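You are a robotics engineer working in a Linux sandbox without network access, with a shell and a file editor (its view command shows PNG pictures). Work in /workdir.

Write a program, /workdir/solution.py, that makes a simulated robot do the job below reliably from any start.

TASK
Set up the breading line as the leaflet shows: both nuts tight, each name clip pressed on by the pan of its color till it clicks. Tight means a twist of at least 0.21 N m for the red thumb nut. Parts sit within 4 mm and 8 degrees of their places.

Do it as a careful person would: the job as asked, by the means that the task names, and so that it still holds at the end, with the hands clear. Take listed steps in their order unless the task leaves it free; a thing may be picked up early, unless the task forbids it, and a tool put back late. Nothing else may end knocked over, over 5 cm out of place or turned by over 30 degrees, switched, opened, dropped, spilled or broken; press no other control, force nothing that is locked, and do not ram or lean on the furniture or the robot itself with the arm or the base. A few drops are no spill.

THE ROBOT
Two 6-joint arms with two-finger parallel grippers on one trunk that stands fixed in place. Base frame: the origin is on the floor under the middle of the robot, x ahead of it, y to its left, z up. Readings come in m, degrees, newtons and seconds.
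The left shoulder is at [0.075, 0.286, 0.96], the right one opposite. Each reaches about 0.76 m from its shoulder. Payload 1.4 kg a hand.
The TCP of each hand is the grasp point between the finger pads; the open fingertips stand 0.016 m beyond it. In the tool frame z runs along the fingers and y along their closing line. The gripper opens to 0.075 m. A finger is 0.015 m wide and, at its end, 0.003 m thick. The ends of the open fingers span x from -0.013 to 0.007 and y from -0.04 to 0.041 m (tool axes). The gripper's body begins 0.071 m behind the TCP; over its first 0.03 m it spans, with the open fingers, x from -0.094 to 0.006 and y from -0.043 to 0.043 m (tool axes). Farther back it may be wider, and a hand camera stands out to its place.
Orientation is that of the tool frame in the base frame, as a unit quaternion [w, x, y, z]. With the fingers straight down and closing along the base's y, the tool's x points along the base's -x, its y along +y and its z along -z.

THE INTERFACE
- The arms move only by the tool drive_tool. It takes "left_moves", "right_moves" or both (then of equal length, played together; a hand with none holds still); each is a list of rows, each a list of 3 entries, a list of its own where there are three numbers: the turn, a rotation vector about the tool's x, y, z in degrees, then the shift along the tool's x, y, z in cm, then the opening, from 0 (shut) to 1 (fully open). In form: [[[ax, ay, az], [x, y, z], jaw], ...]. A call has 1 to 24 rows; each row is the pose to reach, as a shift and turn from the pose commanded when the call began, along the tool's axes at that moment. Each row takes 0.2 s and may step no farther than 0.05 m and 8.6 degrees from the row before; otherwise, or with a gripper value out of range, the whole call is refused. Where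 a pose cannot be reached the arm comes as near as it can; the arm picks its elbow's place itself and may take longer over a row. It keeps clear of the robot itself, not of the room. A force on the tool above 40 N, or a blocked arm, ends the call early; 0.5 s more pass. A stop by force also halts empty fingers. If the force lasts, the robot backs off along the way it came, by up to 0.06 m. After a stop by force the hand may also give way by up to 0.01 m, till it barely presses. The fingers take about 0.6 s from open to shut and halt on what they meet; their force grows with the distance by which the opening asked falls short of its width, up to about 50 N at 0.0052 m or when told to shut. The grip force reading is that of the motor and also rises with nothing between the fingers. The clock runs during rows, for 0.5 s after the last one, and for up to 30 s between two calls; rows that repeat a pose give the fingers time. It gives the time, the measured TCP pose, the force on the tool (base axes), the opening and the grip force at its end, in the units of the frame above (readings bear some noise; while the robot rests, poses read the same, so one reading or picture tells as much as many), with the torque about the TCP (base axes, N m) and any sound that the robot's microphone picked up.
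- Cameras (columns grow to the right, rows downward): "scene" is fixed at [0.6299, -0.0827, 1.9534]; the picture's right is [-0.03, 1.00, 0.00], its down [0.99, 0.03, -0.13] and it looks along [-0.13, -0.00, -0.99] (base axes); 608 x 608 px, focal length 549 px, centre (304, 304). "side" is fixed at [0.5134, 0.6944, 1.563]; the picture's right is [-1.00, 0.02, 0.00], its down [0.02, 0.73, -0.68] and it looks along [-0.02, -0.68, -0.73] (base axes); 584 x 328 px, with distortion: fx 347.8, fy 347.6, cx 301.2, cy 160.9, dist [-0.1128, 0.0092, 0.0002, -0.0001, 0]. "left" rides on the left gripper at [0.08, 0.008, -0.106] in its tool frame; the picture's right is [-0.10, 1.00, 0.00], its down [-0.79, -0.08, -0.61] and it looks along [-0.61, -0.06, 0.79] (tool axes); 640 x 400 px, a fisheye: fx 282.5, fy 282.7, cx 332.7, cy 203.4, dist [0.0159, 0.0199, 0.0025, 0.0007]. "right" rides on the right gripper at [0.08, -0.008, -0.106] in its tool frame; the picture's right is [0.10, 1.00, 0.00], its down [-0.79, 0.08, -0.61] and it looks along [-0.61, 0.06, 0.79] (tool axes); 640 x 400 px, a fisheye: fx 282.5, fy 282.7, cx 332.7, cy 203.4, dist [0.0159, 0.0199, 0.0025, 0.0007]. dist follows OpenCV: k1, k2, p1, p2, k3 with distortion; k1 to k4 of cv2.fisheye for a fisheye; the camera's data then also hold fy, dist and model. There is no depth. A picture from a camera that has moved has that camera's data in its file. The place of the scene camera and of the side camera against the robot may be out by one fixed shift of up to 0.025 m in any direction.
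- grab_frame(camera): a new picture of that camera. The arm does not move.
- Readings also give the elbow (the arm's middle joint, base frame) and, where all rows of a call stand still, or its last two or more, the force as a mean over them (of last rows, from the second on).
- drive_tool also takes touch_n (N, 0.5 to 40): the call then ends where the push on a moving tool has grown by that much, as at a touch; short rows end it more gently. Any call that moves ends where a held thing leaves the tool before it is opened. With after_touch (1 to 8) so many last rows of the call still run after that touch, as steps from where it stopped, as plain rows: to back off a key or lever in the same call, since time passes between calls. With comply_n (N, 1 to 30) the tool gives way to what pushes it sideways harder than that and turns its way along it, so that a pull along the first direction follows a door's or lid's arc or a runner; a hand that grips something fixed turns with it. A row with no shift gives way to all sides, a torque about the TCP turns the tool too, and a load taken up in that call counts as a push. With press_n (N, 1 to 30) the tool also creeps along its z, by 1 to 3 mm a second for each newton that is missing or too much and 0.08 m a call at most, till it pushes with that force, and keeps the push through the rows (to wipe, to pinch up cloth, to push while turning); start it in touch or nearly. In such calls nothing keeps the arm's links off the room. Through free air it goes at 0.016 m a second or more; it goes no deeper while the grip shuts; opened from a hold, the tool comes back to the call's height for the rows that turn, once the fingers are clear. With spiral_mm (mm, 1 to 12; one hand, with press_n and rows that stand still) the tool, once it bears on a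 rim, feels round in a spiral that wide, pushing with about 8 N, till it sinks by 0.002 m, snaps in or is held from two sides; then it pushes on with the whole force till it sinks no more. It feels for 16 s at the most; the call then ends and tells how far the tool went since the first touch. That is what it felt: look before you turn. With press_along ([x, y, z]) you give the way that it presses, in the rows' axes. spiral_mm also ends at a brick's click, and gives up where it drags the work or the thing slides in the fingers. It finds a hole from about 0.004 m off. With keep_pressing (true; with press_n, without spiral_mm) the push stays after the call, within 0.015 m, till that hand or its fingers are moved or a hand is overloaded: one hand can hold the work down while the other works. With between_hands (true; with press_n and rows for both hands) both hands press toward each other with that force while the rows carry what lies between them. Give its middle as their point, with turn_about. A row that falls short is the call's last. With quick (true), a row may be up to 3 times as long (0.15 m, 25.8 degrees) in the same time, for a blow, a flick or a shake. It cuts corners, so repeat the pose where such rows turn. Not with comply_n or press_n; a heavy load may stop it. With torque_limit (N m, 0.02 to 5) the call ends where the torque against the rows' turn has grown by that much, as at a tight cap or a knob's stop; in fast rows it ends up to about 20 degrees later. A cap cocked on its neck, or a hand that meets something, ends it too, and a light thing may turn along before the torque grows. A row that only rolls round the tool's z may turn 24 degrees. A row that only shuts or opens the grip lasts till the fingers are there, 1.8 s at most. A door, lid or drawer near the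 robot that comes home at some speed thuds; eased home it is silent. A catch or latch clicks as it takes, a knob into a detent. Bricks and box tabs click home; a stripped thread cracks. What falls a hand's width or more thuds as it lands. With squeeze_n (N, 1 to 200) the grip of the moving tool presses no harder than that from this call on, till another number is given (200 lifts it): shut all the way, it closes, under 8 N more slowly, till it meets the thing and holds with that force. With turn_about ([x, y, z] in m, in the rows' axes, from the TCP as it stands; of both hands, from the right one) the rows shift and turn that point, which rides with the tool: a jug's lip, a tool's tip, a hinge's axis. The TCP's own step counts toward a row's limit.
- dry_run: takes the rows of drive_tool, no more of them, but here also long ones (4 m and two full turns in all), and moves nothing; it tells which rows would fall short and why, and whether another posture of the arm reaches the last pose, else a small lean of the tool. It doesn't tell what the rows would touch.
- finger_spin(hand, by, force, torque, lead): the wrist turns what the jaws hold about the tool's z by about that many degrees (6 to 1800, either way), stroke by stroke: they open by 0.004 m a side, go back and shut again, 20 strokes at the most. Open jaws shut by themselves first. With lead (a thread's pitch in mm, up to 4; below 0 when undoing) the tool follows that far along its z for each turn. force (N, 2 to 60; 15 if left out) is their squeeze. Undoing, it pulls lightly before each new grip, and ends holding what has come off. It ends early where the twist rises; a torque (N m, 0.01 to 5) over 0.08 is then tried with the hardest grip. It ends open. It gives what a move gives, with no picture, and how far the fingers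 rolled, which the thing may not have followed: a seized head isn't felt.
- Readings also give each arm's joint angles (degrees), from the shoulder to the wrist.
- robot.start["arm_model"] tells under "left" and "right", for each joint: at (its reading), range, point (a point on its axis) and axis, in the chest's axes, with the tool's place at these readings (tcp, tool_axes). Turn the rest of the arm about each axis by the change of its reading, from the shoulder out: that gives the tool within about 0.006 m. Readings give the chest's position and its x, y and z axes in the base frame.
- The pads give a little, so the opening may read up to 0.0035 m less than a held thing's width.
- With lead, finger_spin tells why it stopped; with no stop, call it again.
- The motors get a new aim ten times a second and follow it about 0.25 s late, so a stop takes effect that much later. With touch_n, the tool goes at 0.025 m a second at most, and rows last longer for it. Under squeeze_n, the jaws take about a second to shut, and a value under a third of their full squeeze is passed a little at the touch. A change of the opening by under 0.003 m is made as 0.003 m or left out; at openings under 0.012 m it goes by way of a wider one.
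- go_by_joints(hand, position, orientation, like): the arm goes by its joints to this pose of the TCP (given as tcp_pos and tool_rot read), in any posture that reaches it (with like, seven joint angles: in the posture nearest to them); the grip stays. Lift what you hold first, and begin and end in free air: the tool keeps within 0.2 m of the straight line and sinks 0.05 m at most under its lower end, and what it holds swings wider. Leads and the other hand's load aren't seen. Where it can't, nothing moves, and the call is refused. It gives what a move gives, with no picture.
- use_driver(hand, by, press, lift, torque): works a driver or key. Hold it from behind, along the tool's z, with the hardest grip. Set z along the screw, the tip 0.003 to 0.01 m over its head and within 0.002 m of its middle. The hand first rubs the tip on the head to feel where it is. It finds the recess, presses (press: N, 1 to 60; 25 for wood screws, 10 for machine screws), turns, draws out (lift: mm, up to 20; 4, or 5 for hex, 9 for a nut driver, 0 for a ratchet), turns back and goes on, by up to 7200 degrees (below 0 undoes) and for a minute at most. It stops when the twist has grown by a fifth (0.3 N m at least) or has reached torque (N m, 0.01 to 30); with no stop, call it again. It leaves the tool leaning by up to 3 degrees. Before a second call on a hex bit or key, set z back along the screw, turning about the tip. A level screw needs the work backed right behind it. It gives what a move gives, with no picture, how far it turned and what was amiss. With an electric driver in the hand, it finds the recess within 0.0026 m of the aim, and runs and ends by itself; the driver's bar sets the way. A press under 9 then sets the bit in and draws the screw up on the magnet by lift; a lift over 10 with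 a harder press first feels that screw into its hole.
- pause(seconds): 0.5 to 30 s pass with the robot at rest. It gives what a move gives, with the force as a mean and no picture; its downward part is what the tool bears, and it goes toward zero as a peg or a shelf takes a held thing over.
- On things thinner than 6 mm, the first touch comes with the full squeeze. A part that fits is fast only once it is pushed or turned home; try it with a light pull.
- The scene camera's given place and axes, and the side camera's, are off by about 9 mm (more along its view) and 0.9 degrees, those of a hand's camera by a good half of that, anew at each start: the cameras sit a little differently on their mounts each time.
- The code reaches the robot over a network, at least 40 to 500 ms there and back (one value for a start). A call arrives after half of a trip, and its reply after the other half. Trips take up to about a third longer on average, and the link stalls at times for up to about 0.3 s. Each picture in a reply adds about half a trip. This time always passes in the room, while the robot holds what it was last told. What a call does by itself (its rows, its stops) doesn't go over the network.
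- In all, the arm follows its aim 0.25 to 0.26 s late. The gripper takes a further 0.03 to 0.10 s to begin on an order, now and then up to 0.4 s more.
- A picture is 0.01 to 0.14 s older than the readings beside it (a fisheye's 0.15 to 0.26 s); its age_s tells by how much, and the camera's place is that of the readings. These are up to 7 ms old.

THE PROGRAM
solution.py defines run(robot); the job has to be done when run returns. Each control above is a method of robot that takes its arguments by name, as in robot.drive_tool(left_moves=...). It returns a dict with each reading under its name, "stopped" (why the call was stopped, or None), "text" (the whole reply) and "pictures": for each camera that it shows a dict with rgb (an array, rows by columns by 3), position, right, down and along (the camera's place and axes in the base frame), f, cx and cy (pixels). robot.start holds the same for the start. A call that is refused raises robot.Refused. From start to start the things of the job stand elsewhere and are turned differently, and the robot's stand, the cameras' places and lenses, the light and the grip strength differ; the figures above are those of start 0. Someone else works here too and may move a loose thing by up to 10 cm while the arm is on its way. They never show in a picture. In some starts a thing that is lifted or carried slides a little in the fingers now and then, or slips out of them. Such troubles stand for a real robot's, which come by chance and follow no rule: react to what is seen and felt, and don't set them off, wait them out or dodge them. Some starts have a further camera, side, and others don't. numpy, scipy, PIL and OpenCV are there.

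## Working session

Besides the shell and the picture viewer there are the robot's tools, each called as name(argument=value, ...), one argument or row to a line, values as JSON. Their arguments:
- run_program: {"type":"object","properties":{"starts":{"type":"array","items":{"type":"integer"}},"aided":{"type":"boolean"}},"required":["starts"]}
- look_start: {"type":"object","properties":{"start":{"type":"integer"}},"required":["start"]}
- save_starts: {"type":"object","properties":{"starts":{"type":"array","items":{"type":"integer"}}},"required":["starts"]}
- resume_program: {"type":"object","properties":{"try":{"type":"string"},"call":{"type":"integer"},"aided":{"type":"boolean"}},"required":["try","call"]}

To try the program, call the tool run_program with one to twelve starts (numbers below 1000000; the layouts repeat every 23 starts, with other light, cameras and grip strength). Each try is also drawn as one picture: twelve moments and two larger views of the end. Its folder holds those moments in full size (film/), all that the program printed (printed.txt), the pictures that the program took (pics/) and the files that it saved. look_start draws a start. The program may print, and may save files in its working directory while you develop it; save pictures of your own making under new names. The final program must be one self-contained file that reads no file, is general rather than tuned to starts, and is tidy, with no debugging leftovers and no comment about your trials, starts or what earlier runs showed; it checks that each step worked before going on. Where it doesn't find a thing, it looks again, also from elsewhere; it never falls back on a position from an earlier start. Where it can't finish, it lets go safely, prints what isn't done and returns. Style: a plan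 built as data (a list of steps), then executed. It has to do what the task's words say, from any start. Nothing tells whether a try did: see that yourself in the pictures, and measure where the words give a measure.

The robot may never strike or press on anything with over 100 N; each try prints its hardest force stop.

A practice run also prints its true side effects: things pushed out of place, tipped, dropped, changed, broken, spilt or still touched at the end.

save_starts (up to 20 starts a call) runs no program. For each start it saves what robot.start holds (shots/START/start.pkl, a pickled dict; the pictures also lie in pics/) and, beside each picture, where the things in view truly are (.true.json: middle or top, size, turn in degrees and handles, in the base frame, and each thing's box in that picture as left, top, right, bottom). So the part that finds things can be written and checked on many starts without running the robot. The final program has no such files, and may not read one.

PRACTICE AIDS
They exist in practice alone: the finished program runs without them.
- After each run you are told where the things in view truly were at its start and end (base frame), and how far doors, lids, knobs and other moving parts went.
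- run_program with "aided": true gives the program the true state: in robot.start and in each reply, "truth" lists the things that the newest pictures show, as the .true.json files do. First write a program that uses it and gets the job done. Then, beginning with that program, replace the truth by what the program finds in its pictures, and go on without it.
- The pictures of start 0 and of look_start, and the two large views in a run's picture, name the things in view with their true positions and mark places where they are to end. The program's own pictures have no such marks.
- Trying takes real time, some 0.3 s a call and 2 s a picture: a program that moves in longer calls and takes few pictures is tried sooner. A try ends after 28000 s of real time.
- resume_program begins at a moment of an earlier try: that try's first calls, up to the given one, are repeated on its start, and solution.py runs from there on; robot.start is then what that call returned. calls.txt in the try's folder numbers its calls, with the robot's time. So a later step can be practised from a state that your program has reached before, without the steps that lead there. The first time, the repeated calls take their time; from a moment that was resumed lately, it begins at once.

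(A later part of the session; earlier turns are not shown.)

```bash
cd /workdir && cat src/d_view.py src/e_gripper.py
```

```text
# ---------------------------------------------------------------- pictures and fitting shapes to them

EDGE_CONTRAST = 3.0


class View:
    """One picture with its camera's lens and stated pose."""

    def __init__(self, picture):
        self.rgb = np.ascontiguousarray(picture["rgb"])
        u, _, vt = np.linalg.svd(np.array([picture["right"], picture["down"], picture["along"]]).T)
        self.stated = pose(picture["position"], u @ vt)
        self.focal = np.array([picture["f"], picture.get("fy", picture["f"])])
        self.centre = np.array([picture["cx"], picture["cy"]])
        self.dist = picture.get("dist")
        self.fisheye = picture.get("model") == "fisheye"
        self.smooth = cv2.GaussianBlur(self.rgb.astype(np.float32), (0, 0), 0.6)
        self.usable = np.zeros(self.rgb.shape[:2], np.uint8)
        self.usable[3:-3, 3:-3] = 1
        if self.fisheye:
            lit = (cv2.blur(self.smooth.max(-1), (5, 5)) > 14).astype(np.uint8)
            self.usable &= cv2.erode(lit, np.ones((7, 7), np.uint8))

    def project(self, points):
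        """The pixels of points given in the camera's axes."""
        plane, depth = points[..., :2], points[..., 2:]
        if self.fisheye:
            radius = length(plane)[..., None] + 1e-12
            angle = np.arctan2(radius, depth)
            plane = plane / radius * angle * np.polyval([*self.dist[3::-1], 1], np.minimum(angle, 1.6) ** 2)
        else:
            plane = plane / np.maximum(depth, 1e-3)
            if self.dist is not None:
                square = np.minimum((plane ** 2).sum(-1, keepdims=True), 2.0)
                plane = plane * (1 + square * (self.dist[0] + square * self.dist[1]))
        return self.centre + self.focal * plane

    def shows(self, pixels):
        height, width = self.usable.shape
        column, row = np.clip(pixels + 0.5, 0, (width - 1, height - 1)).astype(int).T
        return self.usable[row, column].T > 0

    def sample(self, pixels):
        pixels = pixels.astype(np.float32)
        return cv2.remap(self.smooth, pixels[..., 0], pixels[..., 1], cv2.INTER_CUBIC,
                         borderMode=cv2.BORDER_REPLICATE)

    def from_above(self, camera, grid):
        """The picture's colours at a grid of points, and where it shows them."""
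        points = apply(inverse(camera), grid)
        pixels = self.project(points)
        return self.sample(pixels), self.shows(pixels) & (points[..., 2] > 0)

    def edge_profiles(self, pixels, normals, reach):
        """Offsets along each normal, and the strength (0 to 1) of an edge across it at each offset."""
        offsets = np.arange(-reach - 1, reach + 1.1, 0.5)
        line = pixels[:, None] + offsets[None, :, None] * normals[:, None]
        along = (normals[:, ::-1] * (1, -1))[:, None]
        colour = sum(self.sample(line + k * along) for k in (-2, -1, 0, 1, 2)) / 5
        slope = length(colour[:, 4:] - colour[:, :-4]) + length(colour[:, 3:-1] - colour[:, 1:-3])
        contrast = slope / np.sqrt(colour[:, 2:-2].mean(-1).clip(0) + 20)
        return offsets[2:-2], contrast ** 2 / (contrast ** 2 + EDGE_CONTRAST ** 2)


class Body:
    """A shape at a pose, with the doubt about that pose. It may ride on another body or on the camera."""

    def __init__(self, name, shape, at, spread, carrier=None):
        self.name, self.shape, self.pose, self.carrier = name, shape, at, carrier
        self.cov = np.diag(np.square(spread)) if np.ndim(spread) == 1 else spread
        self.seen = self.matched = 0.0

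    @property
    def agreement(self):
        return self.matched / max(self.seen, 1e-6)


def spread(shift, height, tilt, yaw):
    """Standard deviations of a pose, from mm and degrees."""
    return np.array([shift * MM, shift * MM, height * MM, tilt * DEG, tilt * DEG, yaw * DEG])


class Fit:
    """Moves a camera and bodies, within their covariances, till the bodies' edges lie on the picture's."""

    def __init__(self, view, camera, camera_cov, bodies):
        self.view, self.bodies = view, bodies
        self.starts = [camera] + [body.pose for body in bodies]
        names = ["camera"] + [body.name for body in bodies]
        self.carriers = np.array([names.index(body.carrier) if body.carrier else -1 for body in bodies])
        self.prior = np.zeros((6 * len(self.starts),) * 2)
        for k, cov in enumerate([camera_cov] + [body.cov for body in bodies]):
            self.prior[6 * k:6 * k + 6, 6 * k:6 * k + 6] = cov + 1e-14 * np.eye(6)
        self.stiffness = np.linalg.inv(self.prior)
        self.state = np.zeros(len(self.prior))
        self.cov = self.prior
        self.camera = camera

    def poses(self, state):
        poses = [nudge(start, step) for start, step in zip(self.starts, state.reshape(-1, 6))]
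        return poses[0], [at if k < 0 else poses[k] @ inverse(self.starts[k]) @ at
                          for k, at in zip(self.carriers, poses[1:])]

    def choose_samples(self):
        """Keeps the edge samples that nothing hides."""
        camera, poses = self.poses(self.state)
        eye, into_camera = camera[:3, 3], inverse(camera)
        edges = [body.shape.edges(apply(inverse(at), eye)) for body, at in zip(self.bodies, poses)]
        owner = np.concatenate([np.full(len(points), k) for k, (points, _) in enumerate(edges)])
        world = np.vstack([apply(at, points) for at, (points, _) in zip(poses, edges)])
        keep = np.flatnonzero(self.view.shows(self.view.project(apply(into_camera, world))))
        for body, at in zip(self.bodies, poses):
            keep = keep[~body.shape.hides(apply(inverse(at), eye), apply(inverse(at), world[keep]))]
        self.owner = owner[keep]
        self.points = np.vstack([points for points, _ in edges])[keep]
        self.steps = np.vstack([steps for _, steps in edges])[keep]

    def linearise(self, state):
        """The samples' pixels, normals and weights, and how the state moves them along the normals."""
        camera, poses = self.poses(state)
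        at = np.array(poses)[self.owner]
        arm = np.einsum("nij,nj->ni", at[:, :3, :3], self.points)
        sight = arm + at[:, :3, 3] - camera[:3, 3]
        pixels = self.view.project(sight @ camera[:3, :3])
        slopes = np.stack([self.view.project((sight + 1e-5 * axis) @ camera[:3, :3]) - pixels
                           for axis in np.eye(3)], -1) / 1e-5
        along = np.einsum("nij,njk,nk->ni", slopes, at[:, :3, :3], self.steps)
        normals = unit(along[:, ::-1] * (1, -1))
        push = np.einsum("ni,nij->nj", normals, slopes)
        jacobian = np.zeros((len(pixels), len(poses) + 1, 6))
        jacobian[np.arange(len(pixels)), self.owner + 1] = np.c_[push, np.cross(arm, push)]
        jacobian[:, 0] = -np.c_[push, np.cross(sight, push)]
        for k in set(self.carriers) - {-1}:
            riding = self.carriers[self.owner] == k
            lever = sight[riding] + camera[:3, 3] - [camera, *poses][k][:3, 3]
            jacobian[riding, k] += np.c_[push[riding], np.cross(lever, push[riding])]
        return pixels, normals, np.minimum(length(along) / 5, 1.0), jacobian.reshape(len(pixels), -1)

    def search(self, draws=3000, best=5):
        """The most promising of many states drawn from the prior."""
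        pixels, normals, weight, jacobian = self.linearise(self.state)
        random = np.random.default_rng(0)
        pick = random.random(len(weight)) < weight * 500 / weight.sum()
        pixels, normals, jacobian = pixels[pick], normals[pick], jacobian[pick]
        white = random.standard_normal((draws, len(self.state))) * random.uniform(0.3, 1.3, (draws, 1))
        states = white @ np.linalg.cholesky(self.prior).T
        shifts = states @ jacobian.T
        reach = int(np.clip(np.percentile(np.abs(shifts), 99), 6, 70))
        _, strength = self.view.edge_profiles(pixels, normals, reach)
        width = 1 + 2 * max(2, reach // 4)
        strength = cv2.blur(cv2.dilate(strength, np.ones((1, width), np.uint8)), (width, 1))
        index = np.clip((shifts + reach) * 2 + 0.5, 0, 4 * reach).astype(int)
        return states[np.argsort(-strength[np.arange(len(pixels)), index].sum(1))[:best]]

    def settle(self, state, widths):
        """Pulls the samples onto nearby edges, from ever nearer by. Gives the state and its score."""
        for width in widths:
            pixels, normals, weight, jacobian = self.linearise(state)
            offsets, strength = self.view.edge_profiles(pixels, normals, int(2 * width + 2))
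            before, middle, after = strength[:, :-2], strength[:, 1:-1], strength[:, 2:]
            peaks = middle * ((middle > before) & (middle >= after))
            places = offsets[1:-1] + 0.25 * ((after - before) / (2 * middle - before - after + 1e-6)).clip(-1, 1)
            for _ in range(3):
                pull = peaks * np.exp(-0.5 * (places / width) ** 2)
                total = pull.sum(1)
                miss = (pull * places).sum(1) / (total + 1e-9)
                trust = weight * total / (total + 0.3) / max(width, 0.8) ** 2
                normal = (jacobian.T * trust) @ jacobian + self.stiffness
                step = np.linalg.solve(normal, jacobian.T @ (trust * miss) - self.stiffness @ state)
                state = state + step
                places = places - (jacobian @ step)[:, None]
        self.cov, self.weight = np.linalg.inv(normal), weight
        self.match = (peaks * np.exp(-0.5 * places ** 2)).max(1)
        return state, weight @ self.match - 0.25 * state @ self.stiffness @ state

    def solve(self, search=False):
        """Does the fit and writes the results to self.camera and the bodies."""
        self.choose_samples()
        if len(self.owner) >= 10:
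            tries = [self.settle(self.state, (4, 2.5, 1.5))]
            if search:
                tries += [self.settle(state, (6, 4, 2.5, 1.5)) for state in self.search()]
            self.state = max(tries, key=lambda outcome: outcome[1])[0]
            self.choose_samples()
        for body in self.bodies:
            body.seen = body.matched = 0.0
        self.score = 0.0
        if len(self.owner) >= 10:
            self.state, self.score = self.settle(self.state, (2, 1.4, 1.0, 0.8))
            self.camera, poses = self.poses(self.state)
            for k, (body, at) in enumerate(zip(self.bodies, poses)):
                own = self.owner == k
                body.pose, body.cov = at, self.cov[6 * k + 6:6 * k + 12, 6 * k + 6:6 * k + 12]
                body.seen, body.matched = self.weight[own].sum(), self.weight[own] @ self.match[own]
        return self


# ---------------------------------------------------------------- the gripper's own shape (tool axes)

FULL_OPENING = 0.075
FINGERTIP = 0.016
FINGER_FRONT = 6.8
# Cuts through a finger in mm: z, x of its back edge, y of its inner and its outer face from the pad.
FINGER_CUTS = np.array([[16, -5.6, -0.3, 2.8], [-10, -30, 1.1, 7.2], [-30, -46.2, 2.1, 15.6],
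                        [-50, -85, 3.1, 24], [-66, -94, 3.1, 25]])
PALM = [(-94, 7), (-44, 44), (-101, -60)]
WRIST_BOX = [(-76, -12), (-32, 32), (-200, -101)]
CAMERA_STALK = [(0, 80), (-12, 12), (-125, -100)]


def finger_point(x, y, z, side, opening):
    return x, side * (y + opening / 2 / MM), z


def finger_edges(opening):
    """The edges of both fingers that the hand's own camera sees."""
    outer = [(6.4, y, z) for z, _, _, y in FINGER_CUTS[:4]]
    inner = [(7, 3.1, -50), (6, -0.3, 16)] + [(x, y, z) for z, x, y, _ in FINGER_CUTS[:3]]
    end = [(6.7, 0.4, 16), (6.7, 2.2, 16)]
    return Shape(lines=[[finger_point(*point, side, opening) for point in line]
                        for side in (-1, 1) for line in (outer, inner, end)], spacing=1.5)


def gripper_pieces(opening):
    """The corners of convex pieces that make up the fingers and the palm."""
    pieces = [[finger_point(x, y, z, side, opening)
               for z, back, *faces in pair for x in (FINGER_FRONT, back) for y in faces]
              for side in (-1, 1) for pair in zip(FINGER_CUTS, FINGER_CUTS[1:])]
    return np.array(pieces + [list(itertools.product(*box)) for box in (PALM, WRIST_BOX)]) * MM


def fill(corners, count):
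    """A grid of points through a piece with eight corners."""
    share = np.linspace([1, 0], [0, 1], count)
    return np.einsum("ai,bj,ck,ijkx->abcx", share, share, share, corners.reshape(2, 2, 2, 3)).reshape(-1, 3)


def mask_gripper(view, mount, opening):
    """Marks what the hand's own gripper covers in its camera's picture."""
    covered = np.zeros_like(view.usable)
    for corners in gripper_pieces(opening):
        pixels = view.project(apply(inverse(mount), fill(corners, 4)))
        cv2.fillConvexPoly(covered, cv2.convexHull(pixels.round().astype(np.int32)), 1)
    view.usable &= 1 - cv2.dilate(covered, np.ones((7, 7), np.uint8))
```

```bash
cd /workdir && cat src/f_arm.py
```

```text
# ---------------------------------------------------------------- one arm

FRICTION = np.array([0.5, 1.35, 0.8, 0.65, 0.55, 0.8])
STIFFNESS = np.array([80, 80, 80, 10, 10, 10]) * DEG
LAG_ROWS = np.array([0, 0, 0, 0.65, 0.65, 0.65])
DROOP = np.array([0, -0.3, -0.15, 0, 0, 0])
# What is unknown of an arm: six joint offsets, its foot's shift, and how shoulder and elbow sag.
ARM_DOUBT = np.array([2, 1.5, 1.5, 2, 2, 3.5, 0.015, 0.015, 0.003, 0.7, 0.7])
JOINT_PLAY = np.array([0.15, 0.15, 0.15, 0.3, 0.3, 0.4])
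USABLE = JOINT_RANGE + [[3, -3], [3, -3], [17, -3], [2, -2], [3, -3], [2, -2]]
SCATTER = np.array([0.12, 0.25, 0.25, 0.25, 0.15, 0.15])
LOOSE, SNUG = spread(7, 7, 4, 4), spread(1, 2, 1.5, 1.2)
# The most that a row may shift the tool, turn it, and turn a joint.
BRISK, STEADY, GENTLE = (0.03, 5.5, 5.5), (0.01, 3.5, 3.5), (0.004, 2, 2)
PARKED = np.array([-75, 0, 85, 80, 90, 0.0])


class Trouble(Exception):
    """A step did not go as meant."""


def sag(joints, errors):
    upper = np.sin(joints[..., 1:2] * DEG)
    fore = np.sin((joints[..., 1:2] + joints[..., 2:3] - 14) * DEG)
    return errors[9] * (upper + fore) / 2 * np.eye(6)[1] + errors[10] * fore * np.eye(6)[2]


class Arm:
    """Knows where its tool truly is, and moves it in spite of soft, sticking joints."""

    def __init__(self, robot, hand):
        self.robot, self.hand = robot, hand
        self.read(robot.start)
        self.stated_mount = inverse(forward(hand, self.joints)) @ View(robot.start["pictures"][hand]).stated
        self.mount = self.stated_mount
        self.errors, self.error_cov = np.zeros(len(ARM_DOUBT)), np.diag(ARM_DOUBT ** 2)
        self.residual = np.zeros(6)
        self.bias, self.band = DROOP, FRICTION
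        self.command, self.jaw = self.joints, FULL_OPENING
        self.load = None

    def read(self, reply):
        w, x, y, z = reply[self.hand + "_tool_rot"]
        tool = pose(reply[self.hand + "_tcp_pos"], Rotation.from_quat([x, y, z, w]).as_matrix())
        self.joints = self.sharpened(np.delete(reply[self.hand + "_joint angles"], 2), tool)
        self.opening = reply[self.hand + "_opening"]
        self.reply = reply

    def sharpened(self, joints, tool):
        """Rounded joint readings, made finer by the tool's pose that was read with them."""
        weights = 1 / spread(0.06, 0.06, 0.05, 0.05)
        slopes = tool_jacobian(self.hand, joints) * weights[:, None]
        miss = weights * gap(tool, forward(self.hand, joints))
        return joints + np.linalg.solve(slopes.T @ slopes + np.eye(6) / 0.05 ** 2, slopes.T @ miss)

    # Between readings and true poses.

    def modelled(self, joints, errors):
        tool = forward(self.hand, joints + errors[:6] + sag(joints, errors))
        return pose(tool[:3, 3] + errors[6:9], tool[:3, :3])

    def tool_at(self, joints):
        return nudge(self.modelled(joints, self.errors), self.residual)

    @property
    def tool(self):
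        return self.tool_at(self.joints)

    def joints_for(self, tools):
        """The readings that put the tool truly at these poses, and the arm's length to spare."""
        tools = np.array(tools)
        tools[..., :3, 3] -= self.residual[:3] + self.errors[6:9]
        tools[..., :3, :3] = turn(-self.residual[3:]) @ tools[..., :3, :3]
        joints, spare = backward(self.hand, tools)
        joints = joints - self.errors[:6]
        return joints - sag(joints - sag(joints, self.errors), self.errors), spare

    def picture(self):
        """A new picture of the hand's camera, with the joint readings that go with it."""
        view = View(self.robot.grab_frame(camera=self.hand)["pictures"][self.hand])
        self.joints = self.sharpened(self.joints, view.stated @ inverse(self.stated_mount))
        return view

    def camera_belief(self):
        """The camera's likely pose, its covariance, and how the arm's errors move it."""
        camera = self.modelled(self.joints, self.errors) @ self.mount
        slopes = np.array([gap(self.modelled(self.joints, self.errors + 1e-4 * step) @ self.mount, camera)
                           for step in np.eye(len(self.errors))]).T / 1e-4
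        play = slopes[:, :6] * JOINT_PLAY
        cov = slopes @ self.error_cov @ slopes.T + play @ play.T + np.diag(spread(0.7, 0.7, 0.1, 0.1) ** 2)
        return camera, cov, slopes

    def learn_camera(self, found, found_cov):
        """Takes in where a picture showed the camera to be."""
        camera, cov, slopes = self.camera_belief()
        gain = self.error_cov @ slopes.T @ np.linalg.inv(cov)
        self.errors = self.errors + gain @ gap(found, camera)
        self.error_cov = self.error_cov - gain @ (cov - found_cov) @ gain.T + np.diag((ARM_DOUBT / 60) ** 2)
        self.residual = gap(found @ inverse(self.mount), self.modelled(self.joints, self.errors))

    def find_mount(self):
        """Finds the camera's true place on the hand from the fingers' outline. Gives how well it fits."""
        view, along = self.picture(), self.stated_mount[:3, 2]
        cov = np.diag(spread(3.5, 3.5, 0.4, 0.4) ** 2)
        cov[:3, :3] += np.outer(along, along) * (9 * MM) ** 2
        fingers = Body("fingers", finger_edges(self.opening), np.eye(4), np.zeros(6))
        fit = Fit(view, self.stated_mount, cov, [fingers]).solve(search=True)
        return fit.camera, fingers.agreement

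    # Moving.

    def send(self, commands, hold=0, **options):
        """Plays joint commands as rows, in as many calls as it takes."""
        rows, before = [], self.command
        for command in commands:
            step = gap(forward(self.hand, command), forward(self.hand, before))
            count = int(max(length(step[:3]) / 0.04, length(step[3:]) / DEG / 7)) + 1
            rows += list(np.linspace(before, command, count + 1)[1:])
            before = command
        rows += [before] * hold
        for first in range(0, len(rows), 24):
            batch, origin = rows[first:first + 24], inverse(forward(self.hand, self.command))
            steps = [origin @ forward(self.hand, row) for row in batch]
            moves = [[(turn_vector(step[:3, :3]) / DEG).tolist(), (step[:3, 3] * 100).tolist(),
                      float(np.clip(self.jaw / FULL_OPENING, 0, 1))] for step in steps]
            self.read(self.robot.drive_tool(**{self.hand + "_moves": moves}, **options))
            self.command = batch[-1]
            if self.reply["stopped"]:
                reason = self.reply["stopped"]
                self.resync()
                raise Trouble(f"the {self.hand} arm was stopped: {reason}")

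    def resync(self):
        """Sets the arm's command to where the arm is."""
        tool, self.command = forward(self.hand, self.joints), self.joints
        x, y, z, w = Rotation.from_matrix(tool[:3, :3]).as_quat().tolist()
        self.read(self.robot.go_by_joints(hand=self.hand, position=tool[:3, 3].tolist(), orientation=[w, x, y, z]))

    def paced(self, path, pace):
        """Readings for each row along a path from here, eased in and out."""
        path = np.vstack([self.joints, np.clip(path, *USABLE.T)])
        path = np.vstack([np.linspace(a, b, int(np.abs(b - a).max() / 10) + 2)[:-1] for a, b in zip(path, path[1:])]
                         + [path[-1]])
        steps = np.array([tool_jacobian(self.hand, a) @ (b - a) for a, b in zip(path, path[1:])])
        sizes = np.c_[length(steps[:, :3]), length(steps[:, 3:]) / DEG, np.abs(np.diff(path, axis=0)).max(1)]
        along = np.r_[0, np.cumsum((sizes / pace).max(1) + 1e-9)]
        rows = np.arange(int(along[-1]) + 3)
        done = np.cumsum(np.minimum(np.minimum(rows, rows[::-1]) + 1, 3))
        return np.array([np.interp(done / done[-1] * along[-1], along, column) for column in path.T]).T

    def commands_for(self, rows):
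        """Commands for rows of readings, each joint leading by as much as friction and lag hold it back."""
        rest, heading, rests, headings = self.joints, np.zeros(6), [], []
        for joints in rows:
            moving = np.abs(joints - rest) > 0.05
            heading, rest = np.where(moving, np.sign(joints - rest), heading), np.where(moving, joints, rest)
            rests.append(rest)
            headings.append(heading)
        rests = np.vstack([self.joints, rests, rest])
        headings = np.vstack([headings, heading, heading])
        speeds = np.gradient(rests, axis=0)
        return rests + self.bias + headings * self.band + speeds * LAG_ROWS, rests, heading

    def follow(self, path, pace=GENTLE, **options):
        """Moves through free air, and learns from where the joints come to rest."""
        commands, (start, *_, rest), heading = self.commands_for(self.paced(path, pace))
        self.send([*commands, commands[-1], rest + self.bias], **options)
        stuck = np.abs(self.joints - start) < np.minimum(0.08, 0.4 * np.abs(rest - start))
        short = np.abs(heading) * (rest - self.joints) + 0.2 * FRICTION * heading * stuck
        self.bias = self.bias + 0.45 * short
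        self.band = np.clip(self.band + 0.25 * heading * short, 0.3 * FRICTION, 1.7 * FRICTION)

    def bear(self, path, force=(0, 0, 0), pace=GENTLE, **options):
        """Moves in touch with something, and leaves the joints bearing on it with a force."""
        commands, rests, _ = self.commands_for(self.paced(path, pace))
        self.send(commands + [self.effort(force, joints) for joints in rests], hold=1, **options)

    def effort(self, force, joints):
        """How far the commands must lead for the tool to bear with a force."""
        return force @ tool_jacobian(self.hand, joints)[:3] / DEG / STIFFNESS

    def relax(self):
        self.send(np.linspace(self.command, self.joints + self.bias, 4)[1:], hold=1)

    def straight(self, start, end):
        """The readings along a straight line between two true poses."""
        way = gap(end, start)
        count = int(max(length(way[:3]) / 0.01, length(way[3:]) / DEG / 5)) + 1
        return np.clip(self.joints_for([nudge(start, way * k / count) for k in range(count + 1)])[0], *USABLE.T)

    def swing(self, joints):
        self.follow([joints], BRISK)

    def line(self, tool, pace=GENTLE):
        self.follow(self.straight(self.tool, tool)[1:], pace)

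    def settle(self, tool, tolerance=SNUG, tries=8):
        """Moves to a true pose and corrects, with the joints best fit for it, till it is within tolerance."""
        if length(gap(tool, self.tool) / LOOSE) > 1:
            self.line(tool)
        for _ in range(tries):
            miss = gap(tool, self.tool) / tolerance
            if length(miss) < 1:
                return True
            slopes, choices = tool_jacobian(self.hand, self.joints) / tolerance[:, None], []
            for used in list(itertools.product((0, 1), repeat=6))[1:]:
                step = np.linalg.solve((slopes * used).T @ (slopes * used) + 0.01 * np.eye(6), (slopes * used).T @ miss)
                choices.append((length(miss - slopes @ step) ** 2 + 0.5 * np.sum((slopes * used * SCATTER) ** 2), step))
            step = min(choices, key=lambda choice: choice[0])[1]
            self.follow([self.joints + step])
        return length(gap(tool, self.tool) / tolerance) < 1

    def grip(self, opening, **options):
        self.jaw = opening
        self.send([self.command], hold=4, **options)
```

```bash
cd /workdir && cat src/g_parts.py src/h_find.py
```

```text
# ---------------------------------------------------------------- the parts (mm, from the middle of the foot)

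DECK, FLOOR = 58, 5
WINDOWS = (-105, 0, 105)
STUD_X, STUD_Y, STUD_TOP = 110, 98, 76
RIB_Y, RIB_TOP = -98, 63.5
CUP_HOLE = (187.5, 30)


def frame_shape():
    deck = (DECK - 2.6, DECK)
    cuts = [-165] + [x + side * 45.6 for x in WINDOWS for side in (-1, 1)] + [220]
    boxes = [(-165, 220, -115, -73.5, *deck), (-165, 220, 73.5, 118, *deck), (-165, 220, -115, 118, 2.3, FLOOR)]
    boxes += [(x0, x1, -74, 74, *deck) for x0, x1 in zip(cuts[::2], cuts[1::2])]
    boxes += [(x, x + 2.7, -115, 118, 3, DECK - 1) for x in (-165, 217.3)]
    boxes += [(x - 15, x + 15, RIB_Y - 3.75, RIB_Y + 3.75, DECK - 1, RIB_TOP) for x in WINDOWS]
    studs = [(x, STUD_Y, 3.7, DECK, STUD_TOP) for x in (-STUD_X, STUD_X)]
    return Shape(boxes, studs, [ring(*CUP_HOLE, DECK, 21)], spacing=4)


def guard_shape():
    holes = [ring(x, 0, 5, 4.8, 12) for x in (-STUD_X, STUD_X)]
    return Shape([(-140, 140, -15.5, 19.5, 0, 5), (-85, 85, 4.3, 8.3, 1, 75)], lines=holes, spacing=3)


def pan_shape():
    rims = [[(x * 50.5, y * 78, z) for x, y in ((-1, -1), (1, -1), (1, 1), (-1, 1), (-1, -1))] for z in (48, 50)]
    blocks = [(-38.5, 38.5, -65, 65, 0, 2)]
    for side in (-1, 1):
        for inner, outer, z in ((0, 8, (48, 50)), (-1, 1, (25, 48)), (-3.5, -1.5, (0, 25))):
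            blocks += [(*sorted((side * (42.5 + inner), side * (42.5 + outer))), -70 - outer, 70 + outer, *z),
                       (-42.5 - outer, 42.5 + outer, *sorted((side * (70 + inner), side * (70 + outer))), *z)]
    return Shape(lines=rims + rounded(42.5, 70, 50, 8) + rounded(38.5, 65, 0, 8), blocks=blocks, spacing=3)


def grid_shape(bars, half):
    boxes = [(x - half, x + half, -60, 60, 9, 12) for x in np.linspace(half - 33.3, 33.3 - half, bars)]
    for side in (-1, 1):
        boxes += [(-33, 33, side * 52 - 2, side * 52 + 2, 4, 9), (-2, 2, *sorted((side * 36, side * 57.5)), 9, 42)]
    return Shape(boxes, spacing=3)


def bridge_shape():
    return Shape([(-16.5, 16.5, -60, 60, 10.5, 13.5), (-16.5, -14, -60, 60, 0, 12.5),
                  (14, 16.5, -60, 60, 0, 12.5), (-2, 2, -20, 20, 12.5, 30)])


def leaflet_shape():
    sheet = [[(x * 210, y * 134, y * 265) for x, y in ((-1, 0), (1, 0), (1, 1), (-1, 1), (-1, 0))]]
    return Shape(lines=sheet, blocks=[(-210, 210, 27 * k + 27, 195, 0, 53 * k + 53) for k in range(5)], spacing=6)


PINCH = pose((0, 0, -0.009))
PITCHES = (-25, -12, 0, 10, 20, 28, 35, 41, 46, 50, 54, 59, 65, 72)


def hand_pose(point, heading, pitch):
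    """The tool's pose when its fingertips pinch at a point, close level and lean toward a heading."""
    return pose(point, rot_z(heading) @ rot_y(-pitch) @ FINGERS_DOWN) @ PINCH


class Kind:
    """What alike parts share.
    face: the rectangle (x0, x1, y0, y1) and the height that show from above.
    period: the turn in degrees that leaves the part the same, 0 for a round one.
    holds: where the fingers may pinch it (x, y, z), the heading along its faces there, its width, a cost."""

    def __init__(self, shape, face, period, holds, squeeze=200):
        self.shape, self.period, self.squeeze = shape, period, squeeze
        self.outline, self.face_height = np.reshape(face[:4], (2, 2)) * MM, face[4] * MM
        self.turns = np.array([pose(rotation=rot_z(angle)) for angle in range(0, 360, period or 15)])
        ways = [(hand_pose(np.multiply(point, MM), heading + flip, pitch), width * MM, cost + (pitch / 40) ** 2)
                for *point, heading, width, cost in holds for flip in (0, 180) for pitch in PITCHES]
        self.grasps, self.widths, self.costs = map(np.array, zip(*ways))


FRAME = Kind(frame_shape(), (-165, 220, -115, 120, DECK), 360,
             [(x, y, DECK - 2, 90, 14, abs(x - 27) / 50) for x in (-52.5, 52.5) for y in (-52, -35, 35, 52)])
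GUARD = Kind(guard_shape(), (-140, 140, -15.5, 19.5, 5), 360,
             [(x, 6.25, 62, 0, 3.5, abs(x) / 70) for x in (-70, -45, -20, 0, 20, 45, 70)])
NUT = Kind(Shape(posts=[(0, 0, 13.8, 4.7, 16), (0, 0, 9.4, 0, 4.7)], lines=[ring(0, 0, 16, 4.4, 12)]), (-14, 14, -14, 14, 14), 0,
           [(0, 0, 11.5, heading, 28, 0) for heading in range(0, 180, 15)])
PAN = Kind(pan_shape(), (-50.5, 50.5, -78, 78, 50), 180,
           [(x, y, 48, 90, 8, abs(y) / 50) for x in (-46.5, 46.5) for y in (-48, -24, 0, 24, 48)]
           + [(x, y, 48, 0, 8, 0.8 + abs(x) / 50) for x in (-22, 0, 22) for y in (-74, 74)])
TABS = [(0, y, 34, heading, width, cost) for y in (-46, 46) for heading, width, cost in ((90, 4, 0), (0, 21.5, 1))]
SIFTER = Kind(grid_shape(9, 2.5), (-33, 33, -60, 60, 12), 180, TABS)
DRAINER = Kind(grid_shape(5, 1.7), (-33, 33, -60, 60, 12), 180, TABS)
BRIDGE = Kind(bridge_shape(), (-16.5, 16.5, -60, 60, 12), 180, [(0, 0, 25, 90, 4, 0), (0, 0, 25, 0, 40, 1.5)])
CLIP = Kind(Shape([(-26, 26, -10, 10, 0, 14)]), (-26, 26, -10, 10, 12), 180,
            [(0, 0, 11.5, 0, 20, 0), (0, 0, 11.5, 90, 52, 0.5)])
CUP = Kind(Shape(posts=[(0, 0, 19.5, 0, 85)], lines=[ring(0, 0, 85, 17.5)], spacing=3), (-20, 20, -20, 20, 85), 0,
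           [(0, 0, 70, heading, 39, 0) for heading in range(0, 180, 15)], 25)
LEAFLET = leaflet_shape()

# Colours against the table's, as logarithms: brightness, red over green, green over blue.
STEEL, WHITE, YELLOW, ORANGE = (0.55, 0, 0), (0.7, 0.02, 0.04), (0.3, 0.18, 0.9), (0.3, 0.5, 0.4)
RED, GREEN, BLUE, PURPLE = (0.05, 0.72, 0.08), (0.14, -0.4, 0.35), (-0.13, -0.33, -0.37), (-0.07, 0.2, -0.3)

PARTS = [("frame", FRAME, STEEL), ("white pan", PAN, WHITE), ("yellow pan", PAN, YELLOW),
         ("orange pan", PAN, ORANGE), ("guard", GUARD, STEEL), ("sifting grid", SIFTER, BLUE),
         ("draining grid", DRAINER, PURPLE), ("bridge 1", BRIDGE, GREEN), ("bridge 2", BRIDGE, GREEN),
         ("nut 1", NUT, RED), ("nut 2", NUT, RED), ("egg clip", CLIP, YELLOW), ("crumbs clip", CLIP, ORANGE),
         ("starch clip", CLIP, WHITE), ("cup", CUP, STEEL)]


# ---------------------------------------------------------------- finding parts anywhere on the table

CELL = 0.003
GROUND = np.stack(np.meshgrid(np.arange(0.17, 0.95, CELL), np.arange(-0.8, 0.8, CELL), indexing="ij"), -1)


def outside(kind, points):
    """How far points, given in a part's own x and y, lie outside its outline."""
    if kind.period == 0:
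        return length(points) - kind.outline[0, 1]
    return np.maximum(kind.outline[:, 0] - points, points - kind.outline[:, 1]).max(-1)


def likeness(tints, colour):
    """From 0 to 1, how well tints agree with a colour."""
    brightness, chroma, wanted = tints[..., 0], tints[..., 1:], np.array(colour[1:])
    if length(wanted) < 0.1:
        return np.clip(brightness / (0.6 * colour[0]) - 0.3, 0, 1) * np.exp(-(length(chroma - wanted) / 0.16) ** 2)
    along = chroma @ unit(wanted)
    across = length(chroma - along[..., None] * unit(wanted))
    return np.clip(1.6 * along / length(wanted) - 0.2, 0, 1) * np.exp(-(across / (0.3 * along.clip(0.2))) ** 2)


class Chart:
    """A picture redrawn as seen from above, to search for parts by their colour and outline."""

    def __init__(self, view, camera):
        self.view, self.camera = view, camera
        colours, shown = self.layer(TABLE)
        middle = shown & (np.abs(GROUND[..., 0] - 0.58) < 0.2) & (np.abs(GROUND[..., 1]) < 0.6)
        self.table = np.median(colours[middle], 0)

    def layer(self, height):
        return self.view.from_above(self.camera, np.dstack([GROUND, np.full(GROUND.shape[:2], height)]))

    def tints(self, height):
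        colours, shown = self.layer(height)
        red, green, blue = np.moveaxis(np.log((colours.clip(0) + 4) / (self.table + 4)), -1, 0)
        return np.dstack([(red + green + blue) / 3, red - green, green - blue]) * shown[..., None]

    def covered(self, shape, at, height):
        """Which cells of the layer at this height a part covers in the picture."""
        eye, points = self.camera[:3, 3], apply(at, shape.points)
        spots = eye[:2] + (points[:, :2] - eye[:2]) * ((eye[2] - height) / (eye[2] - points[:, 2:]))
        cells = ((spots - GROUND[0, 0]) / CELL).round().astype(np.int32)[:, ::-1]
        return cv2.fillConvexPoly(np.zeros(GROUND.shape[:2], np.uint8), cv2.convexHull(cells), 1) > 0

    def candidates(self, kind, colour, floor, others, count=4):
        """Likely poses of a part that stands at this height, the best first, each with its score."""
        height = floor + kind.face_height
        tints = self.tints(height)
        free = ~np.any([self.covered(*other, height) for other in others] + [tints[..., 0] == 0], 0)
        inner = (likeness(tints, colour) * free).astype(np.float32)
        strange = (1 - np.exp(-(length(tints * (0.3, 1, 1)) / 0.15) ** 2)) * free
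        outer = np.maximum(inner, 0.5 * strange).astype(np.float32)
        bands = [(inner, -1, 0, 1), (outer, 0.003, 0.014, -1)]
        if kind is CUP:
            glint = (tints[..., 0] * free).astype(np.float32)
            bands = [(glint, -0.004, 0.001, 2), (glint, -0.012, -0.005, -1), (glint, 0.003, 0.008, -1),
                     (strange.astype(np.float32), -1, 0.02, -1)]
        half = int(length(np.abs(kind.outline).max(1)) / CELL) + 8
        cells = np.stack(np.mgrid[-half:half + 1, -half:half + 1], -1) * CELL
        yaws = np.arange(0, max(kind.period, 1), 6 if half > 45 else 12)
        scores = np.zeros((len(yaws), *inner.shape), np.float32)
        for score, yaw in zip(scores, yaws):
            beyond = outside(kind, cells @ rot_z(yaw)[:2, :2])
            for image, low, high, weight in bands:
                band = ((beyond > low) & (beyond <= high)).astype(np.float32)
                score += cv2.filter2D(image, -1, band * (weight / band.sum()), borderType=cv2.BORDER_CONSTANT)
        best, found = scores.max(0), []
        for _ in range(count):
            cell = np.unravel_index(best.argmax(), best.shape)
            found.append((flat_pose(*GROUND[cell], yaws[scores[:, cell[0], cell[1]].argmax()], floor), best[cell]))
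            best[length(GROUND - GROUND[cell]) < 0.03] = -9
        return found

    def find(self, kind, colour, others, floor=TABLE, camera_doubt=np.zeros(6)):
        """The best fit of a part among its candidates: its pose, a mark of up to 1, and the camera's pose."""
        results, found = [], self.candidates(kind, colour, floor, others)
        for at, score in found:
            if score < found[0][1] - 0.3:
                break
            middle = pose((*kind.outline.mean(1), 0))
            for flip in range(0, kind.period or 1, 180):
                start = at @ middle @ pose(rotation=rot_z(flip)) @ inverse(middle)
                body = Body("part", kind.shape, start, spread(5, 0.3, 0.2, 5 * (kind.period > 0)))
                fit = Fit(self.view, self.camera, np.diag(camera_doubt ** 2), [body]).solve(search=True)
                results.append((body.pose, 0.7 * body.agreement + 0.3 * score, fit.camera))
        return max(results, key=lambda result: result[1])

    def find_leaflet(self, frame):
        """The leaflet, which stands somewhere behind the frame, by its outline."""
        x, y = apply(frame, (*FRAME.outline.mean(1), 0))[:2]
        starts = itertools.product((0.19, 0.25), (-0.12, 0, 0.12), (-102, -90, -78))
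        sheets = [Body("leaflet", LEAFLET, flat_pose(x + ahead, y + aside, yaw), spread(25, 1, 0.7, 4))
                  for ahead, aside, yaw in starts]
        return max(sheets, key=lambda sheet: Fit(self.view, self.camera, np.zeros((6, 6)), [sheet]).solve(True).score)
```

```bash
cd /workdir && cat src/i_world.py src/j_terrain.py src/k_choose.py src/l_handle.py
```

```text
# ---------------------------------------------------------------- what is where

SURVEYED = spread(3, 0.3, 0.2, 2)
RESTING = spread(0.25, 0.05, 0.03, 0.12)


class Part(Body):
    def __init__(self, name, kind, colour):
        super().__init__(name, kind.shape, None, SURVEYED)
        self.kind, self.colour = kind, colour
        self.holder = self.in_hand = None

    def doubt(self, deviations):
        self.cov = np.diag(deviations ** 2)


class World:
    """The parts' poses, kept up to date from the scene camera and the hands' cameras."""

    def __init__(self, robot):
        self.robot = robot
        self.parts = {name: Part(name, kind, colour) for name, kind, colour in PARTS}
        self.frame = self.parts["frame"]
        self.scene_camera = None
        self.arms = [Arm(robot, hand) for hand in SIDE]

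    def terrain(self, without=None):
        things = [(part.shape, part.pose) for part in self.parts.values() if part is not without and not part.holder]
        return Terrain(things + [(LEAFLET, self.leaflet @ pose((0, -0.04, 0)))])

    def scene_view(self):
        return View(self.robot.grab_frame(camera="scene")["pictures"]["scene"])

    def survey(self):
        """Finds all parts in the scene camera's picture, and by their sizes that camera's height."""
        view = self.scene_view()
        self.frame.pose, self.frame.mark, camera = Chart(view, view.stated).find(FRAME, STEEL, [], TABLE, spread(0, 20, 0, 0))
        chart = Chart(view, camera)
        self.leaflet = chart.find_leaflet(self.frame.pose).pose
        others = [(LEAFLET, self.leaflet)]
        for part in self.parts.values():
            if part is not self.frame:
                part.pose, part.mark, _ = chart.find(part.kind, part.colour, others)
            part.doubt(spread(8, 0.2, 0.1, 2))
            others.append((part.shape, part.pose))
        fit = Fit(view, camera, np.diag(spread(0, 6, 0.4, 0) ** 2), list(self.parts.values())).solve()
        self.scene_camera = fit.camera
        for part in self.parts.values():
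            part.doubt(SURVEYED)
        self.frame.doubt(RESTING)

    def look(self, arm, search=False):
        """Updates the arm's true pose and the parts' from a picture of the hand's camera."""
        view = arm.picture()
        mask_gripper(view, arm.mount, arm.opening)
        camera, cov, _ = arm.camera_belief()
        bodies = [part for part in self.parts.values() if part.holder in (None, arm)]
        for part in bodies:
            part.cov = part.cov + np.diag(RESTING ** 2)
            if part.holder:
                part.pose = camera @ inverse(arm.mount) @ part.in_hand
        fit = Fit(view, camera, cov, bodies).solve(search)
        arm.learn_camera(fit.camera, fit.cov[:6, :6])
        for part in bodies:
            if part.holder:
                part.in_hand = inverse(arm.tool) @ part.pose
        return fit
# ---------------------------------------------------------------- keeping the hand clear

MARGINS = (1, 2, 3, 5, 7, 10, 14, 20)
TERRAIN_ORIGIN, TERRAIN_SIZE = np.array([-0.1, -0.95]), (1200, 1900)


class Terrain:
    """The height of what stands on the table, in cells of 1 mm, grown sideways by each of the margins."""

    def __init__(self, things):
        tops = []
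        for shape, at in things:
            solids = [list(itertools.product(*box)) for box in np.stack([shape.low, shape.high], -1)]
            solids += [np.vstack([ring(x, y, z, radius) for z in ends]) for x, y, radius, *ends in shape.posts]
            tops += [apply(at, corners) for corners in solids]
        heights = np.full(TERRAIN_SIZE, TABLE, np.float32)
        for corners in sorted(tops, key=lambda corners: corners[:, 2].max()):
            cells = ((corners[:, :2] - TERRAIN_ORIGIN) / MM).round().astype(np.int32)[:, ::-1]
            cv2.fillConvexPoly(heights, cv2.convexHull(cells), float(corners[:, 2].max()))
        self.layers = []
        for step in np.diff((0, *MARGINS)):
            heights = cv2.dilate(heights, cv2.getStructuringElement(cv2.MORPH_ELLIPSE, (2 * step + 1,) * 2))
            self.layers.append(heights)
        self.layers = np.array(self.layers)

    def headroom(self, poses, cloud, extra=0):
        """For each pose, how high a cloud stays over the terrain, with its margins so many levels wider."""
        points, levels = cloud
        points = points @ np.swapaxes(poses[..., :3, :3], -1, -2) + poses[..., None, :3, 3]
        cells = ((points[..., :2] - TERRAIN_ORIGIN) / MM + 0.5).astype(int).clip(0, np.subtract(TERRAIN_SIZE, 1))
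        ground = self.layers[np.minimum(levels + extra, len(MARGINS) - 1), cells[..., 0], cells[..., 1]]
        return (points[..., 2] - ground - levels * MM).min(-1)


def hand_cloud(opening, mount):
    """Points on the gripper and its camera, with the level of margin that each needs."""
    boxes = [[(x - 12, x + 12) for x in mount[:3, 3] / MM], CAMERA_STALK]
    pieces = list(gripper_pieces(opening)) + [np.array(list(itertools.product(*box))) * MM for box in boxes]
    points = np.vstack([fill(corners, count) for corners, count in zip(pieces, (6, 4, 4, 3) * 2 + (7, 4, 3, 4))])
    points = points[np.unique((points / 0.003).round(), axis=0, return_index=True)[1]]
    return points, np.digitize(-points[:, 2], np.array([0, 15, 35, 55]) * MM)
# ---------------------------------------------------------------- choosing arms and grasps

FINGER_ROOM, RELEASE_ROOM = 0.012, 0.007


def reach_cost(arm, tools):
    """How awkward it is for the arm to come down to each of the poses; infinite where it cannot."""
    cost = 0
    for height in (0, 0.04):
        joints, spare = arm.joints_for(tools + np.outer((0, 0, height, 0), (0, 0, 0, 1)))
        room = np.minimum(joints - JOINT_RANGE[:, 0], JOINT_RANGE[:, 1] - joints).min(-1)
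        cost = cost + np.where((spare > 0.004) & (room > 5), np.exp(1 - spare / 0.012) + np.exp(1 - room / 8), np.inf)
    return cost


def clearance_cost(arm, terrain, tools, openings):
    """How tight it is around the gripper at each of the poses; infinite where it would touch."""
    cost = np.full(len(tools), np.inf)
    for opening in set(openings):
        cloud, clear = hand_cloud(opening, arm.mount), np.flatnonzero(openings == opening)
        for extra, price in enumerate((3, 1.2, 0.4, 0)):
            clear = clear[terrain.headroom(tools[clear], cloud, extra) > 0.5 * MM]
            cost[clear] = price
    return cost


def grasp_costs(arm, kind, at, terrain, room, worth=True):
    """The cost of each of a kind's grasps on a part at this pose."""
    tools = at @ kind.grasps
    cost = reach_cost(arm, tools)
    usable = np.isfinite(cost) & worth
    cost[~usable] = np.inf
    cost[usable] += clearance_cost(arm, terrain, tools[usable], kind.widths[usable] + room)
    return cost
# ---------------------------------------------------------------- carrying parts

def cloud_of(arm):
    """The cloud of the hand with what it holds."""
    points, levels = hand_cloud(max(arm.opening, arm.jaw), arm.mount)
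    if arm.load:
        held = apply(arm.load.in_hand, arm.load.shape.points[::2])
        points, levels = np.vstack([points, held]), np.r_[levels, np.zeros(len(held), int)]
    return points, levels


def travel(world, arm, goal):
    """Goes to a true pose by the lowest way that is clear."""
    terrain, cloud, start = world.terrain(), cloud_of(arm), arm.tool
    for level in min(start[2, 3], goal[2, 3]) + np.arange(0, 0.25, 0.015):
        up, down = (arm.straight(end, raised(end, max(level - end[2, 3], 0))) for end in (start, goal))
        across = np.linspace(up[-1], down[-1], int(np.abs(up[-1] - down[-1]).max() / 1.5) + 2)
        if terrain.headroom(np.array([arm.tool_at(joints) for joints in across]), cloud, 4).min() > 0.012:
            break
    arm.follow(np.vstack([up[1:], down[::-1]]), BRISK)


def height_to_clear(world, arm, tool, extra):
    """How far the hand has to be over a pose to be clear of everything there."""
    return max(0.0, -world.terrain().headroom(tool, cloud_of(arm), extra))


def park(world, arm):
    if np.abs(arm.joints - PARKED).max() > 10:
        travel(world, arm, arm.tool_at(PARKED))


def take_turn(world, arm):
    """Has the other arm make room."""
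    for other in world.arms:
        if other is not arm:
            park(world, other)


def close_in(world, arm, part, goal, heights):
    """Comes down on goal(), a pose that follows from what each new picture shows."""
    for height in heights:
        arm.settle(raised(goal(), height))
        world.look(arm)


def reach_for(world, arm, part, grasp, width):
    """Brings the open fingers round a part."""
    take_turn(world, arm)
    arm.jaw = min(width + FINGER_ROOM, FULL_OPENING)
    planned = part.pose @ grasp
    height = height_to_clear(world, arm, planned, 5)
    travel(world, arm, raised(planned, height + 0.02))
    world.look(arm, search=True)
    close_in(world, arm, part, lambda: part.pose @ grasp, (height + 0.002, 0))
    arm.settle(part.pose @ grasp)


def pick(world, arm, part, index):
    kind = part.kind
    reach_for(world, arm, part, kind.grasps[index], kind.widths[index])
    arm.grip(0, squeeze_n=kind.squeeze)
    arm.load, part.holder, part.carrier = part, arm, "camera"
    part.in_hand = inverse(arm.tool) @ part.pose
    part.doubt(spread(2, 1.5, 2, 3))
    arm.empty_bias = arm.bias
    arm.line(raised(arm.tool, 0.02))
    world.look(arm, search=True)


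def let_go(world, arm, room=RELEASE_ROOM):
    part = arm.load
    part.pose = arm.tool @ part.in_hand
    arm.grip(max(arm.opening + room + 0.002, 0.013))
    arm.load = part.holder = part.carrier = None
    arm.bias = arm.empty_bias
    part.doubt(spread(2, 2, 1, 2))
```

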